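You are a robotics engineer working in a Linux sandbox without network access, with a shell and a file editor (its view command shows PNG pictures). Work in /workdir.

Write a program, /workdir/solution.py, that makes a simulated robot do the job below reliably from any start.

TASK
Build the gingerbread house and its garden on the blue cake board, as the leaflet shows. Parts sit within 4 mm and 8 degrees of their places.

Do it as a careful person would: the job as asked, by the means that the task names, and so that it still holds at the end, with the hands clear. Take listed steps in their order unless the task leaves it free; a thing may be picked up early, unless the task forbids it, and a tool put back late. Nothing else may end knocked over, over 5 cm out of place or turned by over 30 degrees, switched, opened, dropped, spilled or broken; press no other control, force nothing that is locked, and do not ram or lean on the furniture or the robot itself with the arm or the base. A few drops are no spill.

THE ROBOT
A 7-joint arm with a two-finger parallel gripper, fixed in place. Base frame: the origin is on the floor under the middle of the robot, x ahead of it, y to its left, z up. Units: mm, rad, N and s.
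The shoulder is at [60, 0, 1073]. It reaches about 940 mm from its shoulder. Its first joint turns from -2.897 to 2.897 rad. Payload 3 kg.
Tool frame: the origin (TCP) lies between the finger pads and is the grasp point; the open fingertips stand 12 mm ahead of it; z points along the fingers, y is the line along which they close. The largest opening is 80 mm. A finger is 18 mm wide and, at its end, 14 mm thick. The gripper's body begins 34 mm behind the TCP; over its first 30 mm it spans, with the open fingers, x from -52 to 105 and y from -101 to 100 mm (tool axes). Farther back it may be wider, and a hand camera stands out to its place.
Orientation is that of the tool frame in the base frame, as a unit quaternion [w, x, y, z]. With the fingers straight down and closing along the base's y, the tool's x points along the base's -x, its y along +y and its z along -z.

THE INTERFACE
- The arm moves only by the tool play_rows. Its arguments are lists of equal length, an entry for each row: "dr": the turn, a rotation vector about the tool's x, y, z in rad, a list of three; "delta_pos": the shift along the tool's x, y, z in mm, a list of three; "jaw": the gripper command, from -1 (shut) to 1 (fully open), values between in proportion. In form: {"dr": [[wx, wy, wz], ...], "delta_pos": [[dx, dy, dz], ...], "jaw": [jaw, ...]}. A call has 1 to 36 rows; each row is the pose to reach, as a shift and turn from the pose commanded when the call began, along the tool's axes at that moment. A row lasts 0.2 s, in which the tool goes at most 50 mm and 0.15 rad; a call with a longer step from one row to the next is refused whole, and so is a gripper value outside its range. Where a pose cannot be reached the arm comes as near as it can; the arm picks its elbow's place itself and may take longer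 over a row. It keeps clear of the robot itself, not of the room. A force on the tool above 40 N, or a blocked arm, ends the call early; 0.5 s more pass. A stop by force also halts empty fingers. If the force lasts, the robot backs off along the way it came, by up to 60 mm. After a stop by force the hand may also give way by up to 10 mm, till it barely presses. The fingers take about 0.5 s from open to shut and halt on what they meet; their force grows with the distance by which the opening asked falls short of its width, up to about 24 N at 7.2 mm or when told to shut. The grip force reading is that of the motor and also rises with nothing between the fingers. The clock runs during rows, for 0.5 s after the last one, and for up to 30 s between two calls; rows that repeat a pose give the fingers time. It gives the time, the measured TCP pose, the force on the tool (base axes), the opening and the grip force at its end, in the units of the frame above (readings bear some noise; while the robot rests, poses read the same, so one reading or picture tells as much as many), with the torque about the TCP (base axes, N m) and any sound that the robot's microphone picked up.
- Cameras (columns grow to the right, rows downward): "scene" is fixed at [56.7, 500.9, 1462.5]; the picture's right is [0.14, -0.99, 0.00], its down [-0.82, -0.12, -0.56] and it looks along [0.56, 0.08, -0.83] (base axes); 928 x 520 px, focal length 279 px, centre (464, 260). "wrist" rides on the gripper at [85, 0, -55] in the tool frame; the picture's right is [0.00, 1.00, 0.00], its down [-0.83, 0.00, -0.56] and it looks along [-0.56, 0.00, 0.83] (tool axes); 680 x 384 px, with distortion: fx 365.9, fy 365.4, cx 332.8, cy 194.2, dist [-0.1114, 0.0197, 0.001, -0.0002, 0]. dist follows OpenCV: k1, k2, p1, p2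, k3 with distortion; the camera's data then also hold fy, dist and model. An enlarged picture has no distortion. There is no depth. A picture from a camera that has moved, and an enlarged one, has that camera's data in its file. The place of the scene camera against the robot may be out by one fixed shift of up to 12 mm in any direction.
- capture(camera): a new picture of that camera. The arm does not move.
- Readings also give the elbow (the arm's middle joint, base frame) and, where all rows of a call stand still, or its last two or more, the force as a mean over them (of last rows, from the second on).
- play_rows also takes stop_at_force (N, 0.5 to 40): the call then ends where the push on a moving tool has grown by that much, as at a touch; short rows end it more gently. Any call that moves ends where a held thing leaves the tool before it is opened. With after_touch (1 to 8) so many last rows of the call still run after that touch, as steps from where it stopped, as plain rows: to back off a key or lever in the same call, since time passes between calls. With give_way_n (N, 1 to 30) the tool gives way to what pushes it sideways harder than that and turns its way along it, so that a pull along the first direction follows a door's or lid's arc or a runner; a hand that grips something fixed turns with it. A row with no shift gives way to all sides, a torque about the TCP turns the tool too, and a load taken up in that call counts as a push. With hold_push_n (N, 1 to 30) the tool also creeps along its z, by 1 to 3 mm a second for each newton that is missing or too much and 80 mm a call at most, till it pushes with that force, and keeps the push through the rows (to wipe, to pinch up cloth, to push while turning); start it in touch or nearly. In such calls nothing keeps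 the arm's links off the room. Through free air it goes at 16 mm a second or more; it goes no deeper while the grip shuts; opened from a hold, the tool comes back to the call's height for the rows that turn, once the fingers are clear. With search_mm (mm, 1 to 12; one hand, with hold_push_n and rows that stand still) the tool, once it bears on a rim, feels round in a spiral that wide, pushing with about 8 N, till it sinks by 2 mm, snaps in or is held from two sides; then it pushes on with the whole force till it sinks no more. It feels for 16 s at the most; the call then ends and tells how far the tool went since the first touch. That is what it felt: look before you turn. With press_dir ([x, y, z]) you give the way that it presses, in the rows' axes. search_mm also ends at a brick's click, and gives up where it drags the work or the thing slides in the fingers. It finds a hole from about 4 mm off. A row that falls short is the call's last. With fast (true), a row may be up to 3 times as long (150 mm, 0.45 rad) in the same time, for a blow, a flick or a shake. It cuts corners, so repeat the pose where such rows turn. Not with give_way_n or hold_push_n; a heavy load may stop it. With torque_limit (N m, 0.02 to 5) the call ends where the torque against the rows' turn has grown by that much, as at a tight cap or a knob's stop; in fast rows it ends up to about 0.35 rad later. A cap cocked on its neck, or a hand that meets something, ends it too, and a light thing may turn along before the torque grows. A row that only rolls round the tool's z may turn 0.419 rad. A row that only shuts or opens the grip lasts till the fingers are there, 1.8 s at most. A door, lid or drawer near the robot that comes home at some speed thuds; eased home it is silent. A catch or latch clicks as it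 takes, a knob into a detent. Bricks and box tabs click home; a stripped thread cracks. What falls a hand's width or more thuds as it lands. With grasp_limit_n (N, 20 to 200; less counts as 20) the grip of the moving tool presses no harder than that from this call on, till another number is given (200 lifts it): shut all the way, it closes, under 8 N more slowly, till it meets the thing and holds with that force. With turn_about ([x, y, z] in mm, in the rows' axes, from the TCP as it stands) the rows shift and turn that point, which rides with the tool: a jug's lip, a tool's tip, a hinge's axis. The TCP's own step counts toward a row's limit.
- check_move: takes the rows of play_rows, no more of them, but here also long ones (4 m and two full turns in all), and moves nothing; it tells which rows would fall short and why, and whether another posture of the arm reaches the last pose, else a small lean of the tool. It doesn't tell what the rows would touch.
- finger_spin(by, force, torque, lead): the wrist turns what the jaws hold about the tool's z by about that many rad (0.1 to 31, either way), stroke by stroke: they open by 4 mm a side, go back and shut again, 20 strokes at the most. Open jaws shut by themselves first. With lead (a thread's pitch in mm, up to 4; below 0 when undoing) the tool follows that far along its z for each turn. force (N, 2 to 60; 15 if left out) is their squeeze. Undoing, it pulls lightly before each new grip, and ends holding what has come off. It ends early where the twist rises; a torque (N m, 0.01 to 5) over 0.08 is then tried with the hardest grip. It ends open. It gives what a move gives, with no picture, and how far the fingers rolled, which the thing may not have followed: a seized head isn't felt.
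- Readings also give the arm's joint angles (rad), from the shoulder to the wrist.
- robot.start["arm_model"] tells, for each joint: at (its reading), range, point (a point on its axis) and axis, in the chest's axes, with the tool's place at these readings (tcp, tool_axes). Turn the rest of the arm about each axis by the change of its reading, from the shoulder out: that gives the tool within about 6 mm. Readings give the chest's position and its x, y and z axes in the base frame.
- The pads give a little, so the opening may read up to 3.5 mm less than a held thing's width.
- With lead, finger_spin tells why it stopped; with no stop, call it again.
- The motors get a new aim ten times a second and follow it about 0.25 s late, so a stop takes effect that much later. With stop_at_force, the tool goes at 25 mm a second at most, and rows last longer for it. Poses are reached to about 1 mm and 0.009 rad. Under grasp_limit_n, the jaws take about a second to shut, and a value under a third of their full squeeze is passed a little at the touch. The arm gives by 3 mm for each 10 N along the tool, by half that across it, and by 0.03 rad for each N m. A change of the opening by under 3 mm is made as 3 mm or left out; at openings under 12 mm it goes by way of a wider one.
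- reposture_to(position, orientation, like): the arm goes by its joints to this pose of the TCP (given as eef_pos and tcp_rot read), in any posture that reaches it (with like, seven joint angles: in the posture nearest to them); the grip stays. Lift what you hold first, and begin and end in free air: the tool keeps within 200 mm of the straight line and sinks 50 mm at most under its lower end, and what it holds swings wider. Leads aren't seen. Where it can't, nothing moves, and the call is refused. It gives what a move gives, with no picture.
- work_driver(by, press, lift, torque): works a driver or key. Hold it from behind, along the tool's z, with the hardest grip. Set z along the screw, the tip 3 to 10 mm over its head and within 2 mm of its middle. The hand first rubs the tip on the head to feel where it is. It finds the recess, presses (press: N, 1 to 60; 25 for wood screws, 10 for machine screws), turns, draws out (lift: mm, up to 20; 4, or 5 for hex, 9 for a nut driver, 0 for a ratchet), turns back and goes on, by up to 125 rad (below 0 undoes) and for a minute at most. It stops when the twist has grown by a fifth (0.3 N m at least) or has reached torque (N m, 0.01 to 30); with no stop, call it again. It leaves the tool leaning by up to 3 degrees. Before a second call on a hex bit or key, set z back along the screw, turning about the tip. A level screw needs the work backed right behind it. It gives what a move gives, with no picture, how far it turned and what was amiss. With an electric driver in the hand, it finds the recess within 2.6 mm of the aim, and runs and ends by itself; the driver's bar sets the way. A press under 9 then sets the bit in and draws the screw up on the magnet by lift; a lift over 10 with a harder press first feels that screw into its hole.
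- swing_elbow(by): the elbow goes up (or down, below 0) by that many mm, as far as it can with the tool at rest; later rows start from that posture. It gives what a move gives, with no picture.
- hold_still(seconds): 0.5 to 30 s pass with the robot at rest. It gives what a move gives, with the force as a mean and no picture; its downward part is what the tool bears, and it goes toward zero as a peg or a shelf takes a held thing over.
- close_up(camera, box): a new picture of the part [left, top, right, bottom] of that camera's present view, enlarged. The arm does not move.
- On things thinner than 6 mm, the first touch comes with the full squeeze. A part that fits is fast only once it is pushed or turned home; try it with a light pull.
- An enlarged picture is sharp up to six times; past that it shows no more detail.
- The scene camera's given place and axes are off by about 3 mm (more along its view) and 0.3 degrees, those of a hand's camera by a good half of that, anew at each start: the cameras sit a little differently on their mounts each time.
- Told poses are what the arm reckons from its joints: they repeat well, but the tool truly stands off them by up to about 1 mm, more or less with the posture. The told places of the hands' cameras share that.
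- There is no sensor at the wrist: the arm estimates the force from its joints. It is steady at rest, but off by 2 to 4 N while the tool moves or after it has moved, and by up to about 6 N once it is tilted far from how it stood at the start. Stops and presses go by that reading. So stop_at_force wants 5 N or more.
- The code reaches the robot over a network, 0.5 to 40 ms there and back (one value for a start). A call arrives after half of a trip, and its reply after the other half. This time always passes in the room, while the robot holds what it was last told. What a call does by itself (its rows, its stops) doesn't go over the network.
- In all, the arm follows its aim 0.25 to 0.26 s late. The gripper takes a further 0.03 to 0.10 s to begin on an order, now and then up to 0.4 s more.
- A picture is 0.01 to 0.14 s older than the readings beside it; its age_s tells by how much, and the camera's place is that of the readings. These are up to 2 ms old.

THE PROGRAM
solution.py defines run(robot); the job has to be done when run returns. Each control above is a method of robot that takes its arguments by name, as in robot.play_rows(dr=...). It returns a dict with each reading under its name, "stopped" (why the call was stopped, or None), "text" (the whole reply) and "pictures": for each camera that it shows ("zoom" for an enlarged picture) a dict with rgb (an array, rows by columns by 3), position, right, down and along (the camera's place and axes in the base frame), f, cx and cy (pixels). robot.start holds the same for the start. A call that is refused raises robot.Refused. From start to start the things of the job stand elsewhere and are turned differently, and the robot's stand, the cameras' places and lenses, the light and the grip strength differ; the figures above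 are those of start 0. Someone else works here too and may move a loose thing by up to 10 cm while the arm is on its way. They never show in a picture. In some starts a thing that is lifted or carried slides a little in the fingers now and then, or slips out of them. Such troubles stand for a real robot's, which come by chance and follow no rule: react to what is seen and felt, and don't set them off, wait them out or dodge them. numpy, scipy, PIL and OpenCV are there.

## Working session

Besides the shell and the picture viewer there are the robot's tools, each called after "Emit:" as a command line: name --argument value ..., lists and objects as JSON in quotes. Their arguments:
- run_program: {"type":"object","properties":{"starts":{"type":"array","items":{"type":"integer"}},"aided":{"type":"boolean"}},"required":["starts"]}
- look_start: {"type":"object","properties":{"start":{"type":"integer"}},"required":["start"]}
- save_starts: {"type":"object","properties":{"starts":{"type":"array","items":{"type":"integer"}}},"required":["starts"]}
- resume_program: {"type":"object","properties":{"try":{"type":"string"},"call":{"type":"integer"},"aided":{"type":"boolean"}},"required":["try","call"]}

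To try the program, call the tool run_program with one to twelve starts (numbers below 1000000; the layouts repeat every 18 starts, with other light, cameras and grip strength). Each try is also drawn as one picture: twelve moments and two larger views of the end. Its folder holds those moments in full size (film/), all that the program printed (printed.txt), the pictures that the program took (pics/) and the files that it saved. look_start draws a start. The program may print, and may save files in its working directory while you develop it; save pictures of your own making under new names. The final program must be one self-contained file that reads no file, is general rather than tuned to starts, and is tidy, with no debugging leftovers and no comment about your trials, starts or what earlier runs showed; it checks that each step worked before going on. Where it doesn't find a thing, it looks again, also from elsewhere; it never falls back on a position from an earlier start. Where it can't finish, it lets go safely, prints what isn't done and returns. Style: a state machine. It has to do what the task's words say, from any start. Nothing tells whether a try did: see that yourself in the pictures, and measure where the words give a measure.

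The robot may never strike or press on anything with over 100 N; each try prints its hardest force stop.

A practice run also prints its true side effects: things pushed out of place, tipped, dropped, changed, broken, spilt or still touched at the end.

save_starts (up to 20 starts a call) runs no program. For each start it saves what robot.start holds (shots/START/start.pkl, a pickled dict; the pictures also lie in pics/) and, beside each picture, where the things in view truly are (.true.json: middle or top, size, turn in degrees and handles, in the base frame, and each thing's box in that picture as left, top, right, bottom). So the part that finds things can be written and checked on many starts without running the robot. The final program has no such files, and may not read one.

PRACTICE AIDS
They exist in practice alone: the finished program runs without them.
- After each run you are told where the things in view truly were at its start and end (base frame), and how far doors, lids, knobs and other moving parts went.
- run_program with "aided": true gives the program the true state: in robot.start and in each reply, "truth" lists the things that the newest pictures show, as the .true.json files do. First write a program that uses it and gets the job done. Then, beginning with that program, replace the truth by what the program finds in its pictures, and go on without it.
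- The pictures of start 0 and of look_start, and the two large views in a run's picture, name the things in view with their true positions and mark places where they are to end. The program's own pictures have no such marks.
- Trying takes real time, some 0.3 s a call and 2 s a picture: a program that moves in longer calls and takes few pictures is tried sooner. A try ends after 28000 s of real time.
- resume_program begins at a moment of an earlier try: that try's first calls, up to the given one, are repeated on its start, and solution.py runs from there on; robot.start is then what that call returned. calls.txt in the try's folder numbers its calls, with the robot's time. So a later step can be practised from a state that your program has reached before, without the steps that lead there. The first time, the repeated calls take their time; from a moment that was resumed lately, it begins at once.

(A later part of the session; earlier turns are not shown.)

View /workdir/m.png

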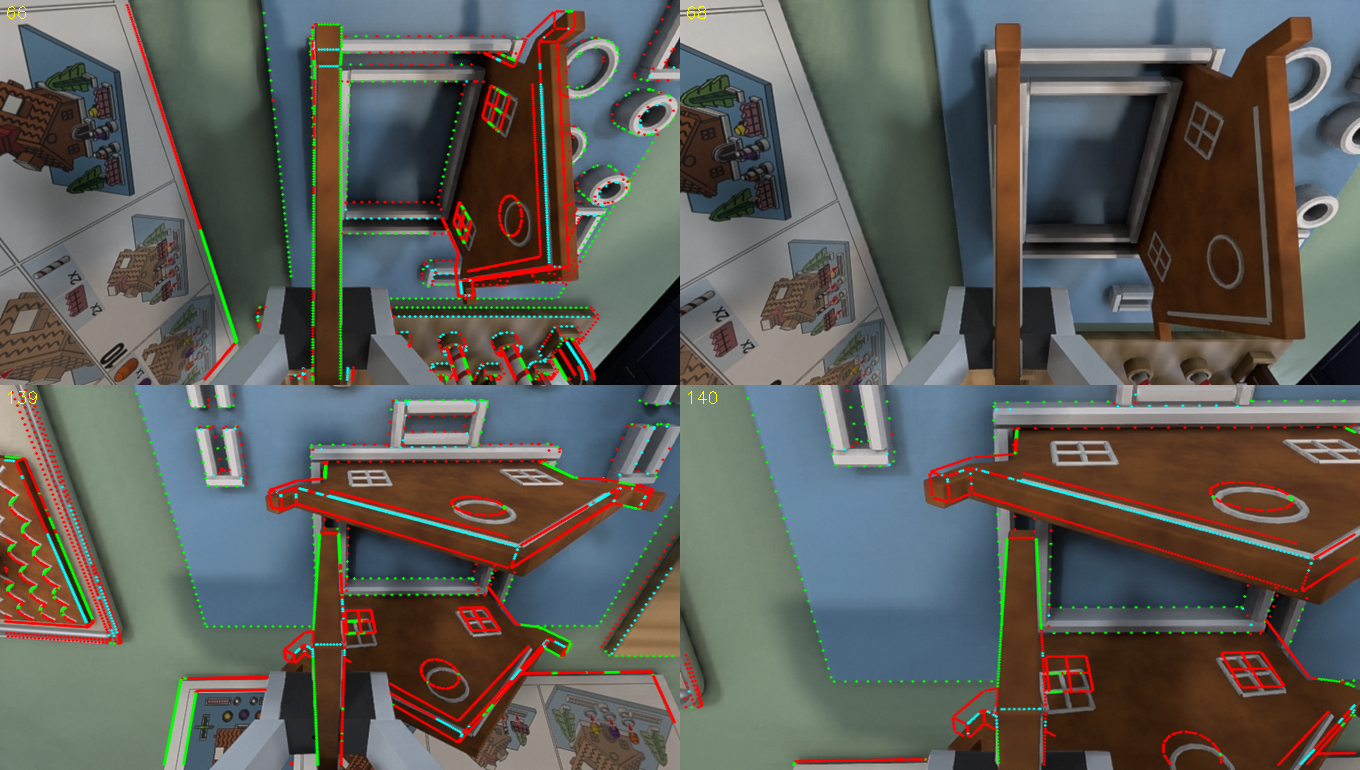

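```bash
cd /workdir; ls; ls src dev runs; wc -l src/*.py; cat src/a_geometry.py src/b_shapes.py
```

```text
data
dev
m.png
m0.png
m1.png
m2.png
mont.py
pics
runs
shots
solution.py
src
src_bak1
start0
dev:
bundle.py
ex1.py
ex2.py
ex3.py
ex4.py
ex5.py
ex6.py
exlib.py
lib.py
mk.py
models.py
rect.py
rep.py
shapefit.py
show.py
showtag.py
tonesdef.py
tr.sh
wrap.py

runs:
002_start15
003_start4
004_start4
005_start3
006_start5
007_start4
008_start4
009_start0
009_start1
009_start2
009_start3
009_start4
009_start5
009_start6
009_start7
009_start8
010_start10
010_start11
010_start12
010_start13
010_start14
010_start15
010_start16
010_start17
010_start9
011_start3
012_start3
013_start3
014_start3

src:
a_geometry.py
b_shapes.py
c_vision.py
d_arm.py
e_plan.py
f_table.py
g_job.py
  280 src/a_geometry.py
  169 src/b_shapes.py
  357 src/c_vision.py
  159 src/d_arm.py
  206 src/e_plan.py
   69 src/f_table.py
  229 src/g_job.py
 1469 total
"""Builds the gingerbread house and its garden on the cake board, in the leaflet's order.

Every thing is known by its shape, and found by fitting that shape to the pictures of
the hand's camera. Lengths are in mm and angles in rad; a pose is a 4 x 4 matrix.
"""
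import functools
import heapq
import itertools
from dataclasses import dataclass

import cv2
import numpy as np
from scipy.spatial.distance import cdist
from scipy.spatial.transform import Rotation

# ---------------------------------------------------------------------------- geometry

X, Y, Z = np.eye(3)
rad = np.radians


def pose(position=(0, 0, 0), turn=(0, 0, 0)):
    """The pose with this position and this rotation vector or matrix."""
    T = np.eye(4)
    turn = np.asarray(turn, float)
    T[:3, :3] = turn if turn.ndim == 2 else Rotation.from_rotvec(turn).as_matrix()
    T[:3, 3] = position
    return T


def turned(axis, angle):
    return pose(turn=np.multiply(axis, angle))


def inverse(T):
    return pose(-T[:3, :3].T @ T[:3, 3], T[:3, :3].T)


def apply(T, points):
    return np.asarray(points, float) @ T[:3, :3].T + T[:3, 3]


def shifted(T, shift):
    """The pose T moved along the base's axes."""
    return pose(shift) @ T


def twist(T):
    return np.r_[T[:3, 3], Rotation.from_matrix(T[:3, :3]).as_rotvec()]


def gap(A, B):
    """The distance and the angle between two poses."""
    step = twist(inverse(A) @ B)
    return np.linalg.norm(step[:3]), np.linalg.norm(step[3:])


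def between(A, B, share):
    step = twist(inverse(A) @ B) * share
    return A @ pose(step[:3], step[3:])


def heading(vector):
    return np.arctan2(vector[1], vector[0])


def wrapped(angle):
    return (angle + np.pi) % (2 * np.pi) - np.pi


def unit(vectors):
    return vectors / np.maximum(np.linalg.norm(vectors, axis=-1, keepdims=True), 1e-9)


class Solid:
    """A convex solid of one material, spanned by two rings with equally many corners."""

    def __init__(self, first, second, material):
        first, second = np.asarray(first, float), np.asarray(second, float)
        self.material = material
        self.corners = np.vstack([first, second])
        first_next, second_next = np.roll(first, -1, 0), np.roll(second, -1, 0)
        normals = unit(np.vstack([np.cross(second_next - first, second - first_next),
                                  np.cross(first, first_next).sum(0),
                                  np.cross(second, second_next).sum(0)]))
        anchors = np.vstack([first, first[0], second[0]])
        normals *= np.sign(((anchors - self.corners.mean(0)) * normals).sum(1))[:, None]
        self.planes = np.c_[normals, (normals * anchors).sum(1)]
        sides, caps = normals[:-2], np.repeat(normals[-2:, None], len(first), 1)
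        # An edge is its two ends and the normals of the two faces that meet in it.
        self.edges = np.vstack([np.stack([first, first_next, sides, caps[0]], 1),
                                np.stack([second, second_next, sides, caps[1]], 1),
                                np.stack([first, second, sides, np.roll(sides, 1, 0)], 1)])


def slab(outline, y0, y1, material):
    """A convex outline in x and z, drawn out along y."""
    return Solid([(x, y0, z) for x, z in outline], [(x, y1, z) for x, z in outline], material)


def block(x0, x1, y0, y1, z0, z1, material):
    return slab([(x0, z0), (x1, z0), (x1, z1), (x0, z1)], y0, y1, material)


def mirrored(outline):
    return [(-x, z) for x, z in outline]


def symmetric(half):
    """The whole outline of a right half that is given from the bottom up."""
    return list(half) + [(-x, z) for x, z in half[::-1] if x]


def lathed(profile, material, sides=16):
    """A convex body of revolution from its (radius, z) profile."""
    angles = np.arange(sides) * 2 * np.pi / sides
    rings = [np.c_[r * np.cos(angles), r * np.sin(angles), np.full(sides, z)] for r, z in profile]
    return [Solid(a, b, material) for a, b in zip(rings, rings[1:])]


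def bead(start, end, height, chamfer):
    """The cross-section of a rail: upright sides under a chamfered top."""
    inset, drop = chamfer
    return [(start, 0), (end, 0), (end, height - drop), (end - inset, height),
            (start + inset, height), (start, height - drop)]


def rail(x0, x1, y0, y1, height, chamfer, material):
    """A straight rail that runs along the longer side of its footprint."""
    if y1 - y0 > x1 - x0:
        return slab(bead(x0, x1, height, chamfer), y0, y1, material)
    section = bead(y0, y1, height, chamfer)
    return Solid([(x0, y, z) for y, z in section], [(x1, y, z) for y, z in section], material)


def socket(x, y, half_x, half_y, width, height, chamfer, material):
    """Four rails round a rectangular opening."""
    return ([rail(x - half_x, x + half_x, y0, y0 + width, height, chamfer, material)
             for y0 in (y - half_y - width, y + half_y)]
            + [rail(x0, x0 + width, y - half_y - width, y + half_y + width, height, chamfer, material)
               for x0 in (x - half_x - width, x + half_x)])


def collar(x, y, inner, outer, height, chamfer, material, sides=16):
    """A rail bent into a ring."""
    section = bead(inner, outer, height, chamfer)
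    cuts = [[(x + r * np.cos(a), y + r * np.sin(a), z) for r, z in section]
            for a in np.linspace(0, 2 * np.pi, sides + 1)]
    return [Solid(a, b, material) for a, b in zip(cuts, cuts[1:])]


def piping(strokes, half_thickness):
    """Icing lines on both faces of a flat part: the ends and the face's normal of each piece."""
    return [[(a[0], side * half_thickness, a[1]), (b[0], side * half_thickness, b[1]), side * Y]
            for side in (-1, 1) for stroke in strokes for a, b in zip(stroke, stroke[1:])]


def arc(x, z, radius, start, end, pieces):
    return [(x + radius * np.cos(a), z + radius * np.sin(a)) for a in np.linspace(start, end, pieces + 1)]


def window(x, z, half_x, half_z):
    return ([[(x - half_x, z + k * half_z), (x + half_x, z + k * half_z)] for k in (-1, 0, 1)]
            + [[(x + k * half_x, z - half_z), (x + k * half_x, z + half_z)] for k in (-1, 0, 1)])


def along_pieces(pieces, spacing):
    """Points at about equal spacing on straight pieces: the piece and the share of its length."""
    lengths = np.linalg.norm(pieces[:, 1] - pieces[:, 0], axis=1)
    marks = np.arange(spacing / 2, lengths.sum(), spacing)
    ends = np.cumsum(lengths)
    piece = np.searchsorted(ends, marks)
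    margin = np.minimum(0.5, 0.8 / lengths[piece])
    return piece, np.clip(1 - (ends[piece] - marks) / lengths[piece], margin, 1 - margin)


class Shape:
    """A union of convex solids, with the icing lines that are drawn on it."""

    def __init__(self, solids, lines=()):
        self.planes = np.tile([0.0, 0.0, 0.0, 1e6], (len(solids), max(len(s.planes) for s in solids), 1))
        for planes, solid in zip(self.planes, solids):
            planes[:len(solid.planes)] = solid.planes
        self.centres = np.array([(s.corners.min(0) + s.corners.max(0)) / 2 for s in solids])
        self.radii = np.array([np.linalg.norm(s.corners - c, axis=1).max() for s, c in zip(solids, self.centres)])
        self.materials = np.array([s.material for s in solids])
        self.edges = np.vstack([s.edges for s in solids])
        self.lines = np.array(lines, float).reshape(-1, 3, 3)
        self.corners = np.vstack([s.corners for s in solids])
        self.centre = (self.corners.min(0) + self.corners.max(0)) / 2
        self.radius = np.linalg.norm(self.corners - self.centre, axis=1).max()

    def wires(self):
        """Points all along the edges."""
        piece, share = along_pieces(self.edges, 3.0)
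        starts, ends = self.edges[piece, 0], self.edges[piece, 1]
        points = np.vstack([self.corners, starts + share[:, None] * (ends - starts)])
        return points[np.unique(np.round(points / 1.5), axis=0, return_index=True)[1]]

    def distance(self, points, limit):
        """How near the points come to the solids, up to the limit; below 0 is inside."""
        points = points[np.linalg.norm(points - self.centre, axis=1) < self.radius + limit]
        point, solid = np.nonzero(cdist(points, self.centres) < self.radii + limit)
        outside = np.einsum('ijk,ik->ij', self.planes[solid, :, :3], points[point]) - self.planes[solid, :, 3]
        return outside.max(1).min(initial=limit)

    def meet(self, origin, rays):
        """Where unit rays from one origin enter the solids: ray, distance, material, normal."""
        offsets = self.centres - origin
        ray, solid = np.nonzero((offsets ** 2).sum(1) - (rays @ offsets.T) ** 2 < self.radii ** 2)
        room = (self.planes[..., 3] - self.planes[..., :3] @ origin)[solid]
        rate = np.einsum('ijk,ik->ij', self.planes[solid, :, :3], rays[ray]) + 1e-12
        reach = room / rate
        entries = np.where(rate < 0, reach, -np.inf)
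        face = entries.argmax(1)
        entry = entries[np.arange(len(face)), face]
        hit = (entry > 0) & (entry < np.where(rate > 0, reach, np.inf).min(1))
        return ray[hit], entry[hit], self.materials[solid[hit]], self.planes[solid[hit], face[hit], :3]


NOWHERE = pose((0, 0, -5000))


class Body:
    """A shape at a pose. A body that stands on a carrier goes along when that is moved."""

    def __init__(self, shape, T=NOWHERE, carrier=None):
        self.shape = shape
        self.put(T, carrier)

    def put(self, T, carrier):
        self.carrier = carrier
        self.T = T

    @property
    def T(self):
        return self.carrier.T @ self.local if self.carrier else self.local

    @T.setter
    def T(self, T):
        self.local = inverse(self.carrier.T) @ T if self.carrier else T

    @property
    def centre(self):
        return apply(self.T, self.shape.centre)

    @property
    def found(self):
        return bool(self.T[2, 3] > 0)


def clearance(body, others, limit):
    """The narrowest gap between a body and the others, up to the limit."""
    least, centre, back = limit, body.centre, inverse(body.T)
    for other in others:
        if np.linalg.norm(other.centre - centre) < body.shape.radius + other.shape.radius + limit:
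            T = back @ other.T
            least = min(least, body.shape.distance(apply(T, other.shape.wires), limit),
                        other.shape.distance(apply(inverse(T), body.shape.corners), limit))
    return least


def cast(bodies, origin, rays):
    """What each unit ray meets first: distance, index of the body, material and normal."""
    depth, owner = np.full(len(rays), np.inf), np.full(len(rays), -1)
    material, normal = np.full(len(rays), -1), np.zeros((len(rays), 3))
    for index, body in enumerate(bodies):
        offset = body.centre - origin
        near = np.flatnonzero(offset @ offset - (rays @ offset) ** 2 < body.shape.radius ** 2)
        if not len(near):
            continue
        R = body.T[:3, :3]
        ray, entry, stuff, facing = body.shape.meet(apply(inverse(body.T), origin), rays[near] @ R)
        order = np.argsort(-entry)
        order = order[entry[order] < depth[near[ray[order]]]]
        ray = near[ray[order]]
        depth[ray], owner[ray], material[ray], normal[ray] = entry[order], index, stuff[order], facing[order] @ R.T
    return depth, owner, material, normal


# ------------------------------------------------------------------------------ the kit
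# A part's origin is the middle of its foot; x runs along it and y through it.

(WHITE, BLUE, GINGER, WOOD, DARK_GREEN, PALE_GREEN, PINK, CHOCOLATE, RED, YELLOW, PURPLE, ORANGE,
 CLOTH, CREAM, BLACK, STEEL) = range(16)

TABLE_TOP = 740.0
BOARD_TOP = TABLE_TOP + 14
RACK_TOP = TABLE_TOP + 10
TRAY_FLOOR = TABLE_TOP + 4
EAVE, RIDGE = (66.5, 53.1), (0, 105)    # the ends of a gable's slope

# Places on the board; x runs along the house's front and y to its back.
HOUSE_Y, DOOR_Y = 40.5, -21.2
TREES = [(-107.5, -24.9), (107.5, -24.9)]
GUMDROPS = [(-46.2, -52.1), (0, -56.1), (46.2, -52.1)]
FENCES = [(-78.4, -92.25), (78.4, -92.25)]
STICKS = [(-24.1, -92.2), (24.1, -92.2)]


def board_shape():
    chamfer, solids = (2, 2), [block(-145, 145, -115, 115, -14, 0, BLUE)]
    solids += socket(0, HOUSE_Y, 55.6, 45.6, 6, 12.5, chamfer, WHITE)
    solids += socket(0, HOUSE_Y, 41.9, 31.9, 6, 12.5, chamfer, WHITE)
    solids += socket(0, DOOR_Y, 15.8, 4.0, 6, 9.4, chamfer, WHITE)
    for x, y in TREES:
        solids += [rail(x - 9.3, x + 9.3, y0, y0 + 6, 10.5, chamfer, WHITE) for y0 in (y - 32.7, y + 26.7)]
        solids += [rail(x0, x0 + 6, y0, y0 + 21.9, 10.5, chamfer, WHITE)
                   for x0 in (x - 9.35, x + 3.35) for y0 in (y - 26.6, y + 4.7)]
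    for x, y in FENCES:
        solids += socket(x, y, 30.8, 3.85, 6, 9.4, chamfer, WHITE)
    for x, y in STICKS:
        solids += collar(x, y, 6.5, 11.4, 15.3, (1.5, 2), WHITE)
    for x, y in GUMDROPS:
        solids += collar(x, y, 11.1, 14.8, 6.8, (1.25, 1.5), WHITE)
    return Shape(solids)


def gable_shape():
    hook = [(66.7, 43.9), (76.8, 56.5), (71.7, 60), EAVE]
    outlines = [symmetric([(54.75, 0), (54.75, 41)]), symmetric([(54.75, 41), hook[0], EAVE, RIDGE]),
                hook, mirrored(hook)]
    strokes = [[(-52.75, 58.3), (0, 99.85), (52.75, 58.3)], arc(0, 74.8, 9, 0, 2 * np.pi, 12),
               *window(-35, 35.7, 8, 10), *window(35, 35.7, 8, 10)]
    return Shape([slab(outline, -3.5, 3.5, GINGER) for outline in outlines], piping(strokes, 3.85))


def wall_shape():
    return Shape([block(-37, 37, -3.5, 3.5, 0, 58, GINGER)], piping(window(0, 31.5, 13, 10), 3.7))


def door_shape():
    outline = [(-14.7, 0), (14.7, 0)] + arc(0, 32.15, 14.7, 0, np.pi, 8)
    strokes = [arc(0, 31.8, 11.1, 0, np.pi, 6), [(0, 10), (0, 35)]]
    return Shape([slab(outline, -3.5, 3.5, CHOCOLATE)], piping(strokes, 3.5))


def roof_shape():
    """A roof panel, lying flat; its x points to the eave."""
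    solids = [block(-41.35, 41.35, -60, 60, 0, 6.1, GINGER), block(-4.2, 20.8, -13.6, 13.6, 6.1, 24.8, GINGER),
              block(-6.2, 23, -15.15, 15.15, 24.8, 25.9, WHITE)]
    rows = [[(x + 7 * abs(np.sin(np.pi * k / 4)), 4 * k - 56, 6.95) for k in range(29)]
            for x in np.arange(-33.9, 30, 15)]
    return Shape(solids, [(a, b, Z) for row in rows for a, b in zip(row, row[1:])])


def chimney_shape():
    leg = [(0, 15), (20.8, 0), (20.8, 16.3), (13.75, 21.6), (0, 21.6)]
    solids = [slab(outline, -12.8, 12.8, RED)
              for outline in (leg, mirrored(leg), symmetric([(13.75, 21.6), (13.75, 43)]))]
    return Shape(solids + [block(-15, 15, -13.9, 13.9, 43, 45.3, WHITE)],
                 piping([[(-11, z), (11, z)] for z in (27, 34)], 13))


def tree_shape(whole, halves, material):
    """A slotted tree, from the outlines of its whole tiers and of the right halves of its slit ones."""
    outlines = [symmetric(half) for half in whole] + halves + [mirrored(half) for half in halves]
    strokes = [[(side * 7.2, z), (side * x, z - 3)] for side in (-1, 1)
               for x, z in ((22, 16.6), (18, 33.5), (14, 53))]
    return Shape([slab(outline, -3, 3, material) for outline in outlines], piping(strokes, 2.8))


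def dark_tree_shape():
    return tree_shape([[(26, 0), (26, 10.8), (16.75, 28.3)], [(21.7, 28.3), (19, 34.1)]],
                      [[(3.7, 34.1), (19, 34.1), (12, 48.5), (3.7, 48.5)],
                       [(3.7, 48.5), (16.75, 48.5), (9.35, 70), (3.7, 70)]], DARK_GREEN)


def pale_tree_shape():
    return tree_shape([[(18.4, 36), (12, 48.5)], [(16.75, 48.5), (9.35, 70), (2.2, 78)]],
                      [[(3.7, 0), (26, 0), (26, 10.8), (16.75, 28.3), (3.7, 28.3)],
                       [(3.7, 28.3), (21.7, 28.3), (18.4, 36), (3.7, 36)]], PALE_GREEN)


def gumdrop_shape(material):
    return Shape(lathed([(9.85, 0), (9.85, 8.5), (9.65, 13.3), (7.2, 18.8)], material))


def fence_shape():
    half = 29.85 / 4
    pickets = half * np.array([-3, -1, 1, 3])
    solids = [slab([(x - half, 0), (x + half, 0), (x + half, 30.4), (x, 34.8), (x - half, 30.4)], -3.5, 3.5, PINK)
              for x in pickets]
    return Shape(solids, piping([[(-27, 20.5), (27, 20.5)]] + [[(x, 9), (x, 29)] for x in pickets], 4))


def stick_shape():
    return Shape(lathed([(6, 0), (6, 56)], WHITE))


# The rack's slots, from the door's: for each kind of part their half length, half width and places.
RACK_SLOTS = {
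    'gable': (57, 5.1, [(-68, 212), (-108, 265)]),
    'wall': (39.1, 5.1, [(-32, 159), (-144, 159)]),
    'door': (17, 5.1, [(0, 0)]),
    'dark tree': (27.9, 4.7, [(-78, 53), (-168, 53)]),
    'pale tree': (27.9, 4.7, [(-78, 106), (-168, 106)]),
    'fence': (32, 5.1, [(-78, 0), (-168, 0)]),
    'candy stick': (7.1, 7.1, [(0, 53), (0, 106)]),
}


def rack_shape():
    solids = [block(-212.65, 36.55, -24.85, 294.4, -10, 0, WOOD)]
    for half_x, half_y, places in RACK_SLOTS.values():
        for x, y in places:
            solids += (collar(x, y, half_x, 12.1, 12.1, (1.5, 2), WOOD, 12) if half_x == half_y
                       else socket(x, y, half_x, half_y, 5, 10.6, (1.5, 2), WOOD))
    return Shape(solids)


def tray_shape():
    rim = [(0, 0), (2, 0), (8, 9.5), (6.5, 12), (3, 12), (0, 4)]
    mitres = [[(x * (105.5 + out), y * (149.5 + out), z) for out, z in rim]
              for x, y in ((1, 1), (-1, 1), (-1, -1), (1, -1), (1, 1))]
    return Shape([block(-106, 106, -150, 150, 0, 4, CREAM)]
                 + [Solid(a, b, STEEL) for a, b in zip(mitres, mitres[1:])])


def leaflet_shape():
    """The sheet leans back from its foot; the blue plan is printed in its lower right corner."""
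    lean = turned(X, -rad(29))

    def sheet(x0, x1, z0, z1, y, material):
        faces = [apply(lean, [(x0, at, z0), (x1, at, z0), (x1, at, z1), (x0, at, z1)]) for at in (y, 3)]
        return Solid(*faces, material)
    return Shape([sheet(-211, 211, 0, 303, 0, WHITE), sheet(107, 195, 11, 80, -0.1, BLUE)])


@functools.cache
def hand_shape(opening):
    """The gripper with its camera and the wrist, in the tool frame."""
    def ring(half_x, y0, y1, z):
        return [(-half_x, y0, z), (half_x, y0, z), (half_x, y1, z), (-half_x, y1, z)]

    solids = [Solid(ring(19, -101, 101, -34), ring(26, -101, 101, -70), STEEL),
              block(-31, 31, -101, 101, -110, -70, STEEL), block(-52, -28, -26, 26, -82, -46, STEEL),
              block(-46, 46, -88, 46, -152, -100, STEEL), block(-62, 62, -62, 62, -290, -152, STEEL),
              slab([(95, -50), (111, -69), (91, -84), (77, -64)], -13, 13, BLACK),
              slab([(30, -88), (80, -66), (88, -80), (30, -102)], -6, 6, BLACK)]
    for side in (-1, 1):
        y = side * (opening / 2 + np.array([0, 10, 14.5, 6, 15, 26]))
        solids += [Solid(ring(9, y[0], y[1], 12), ring(9, y[0], y[1], -6), BLACK),
                   Solid(ring(9, y[1], y[2], 12), ring(9, y[1], y[2], -6), STEEL),
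                   Solid(ring(9, y[3], y[2], -6), ring(10.5, y[4], y[5], -24), STEEL),
                   Solid(ring(10.5, y[4], y[5], -24), ring(10.5, y[4], y[5], -34), STEEL)]
    return Shape(solids)
```

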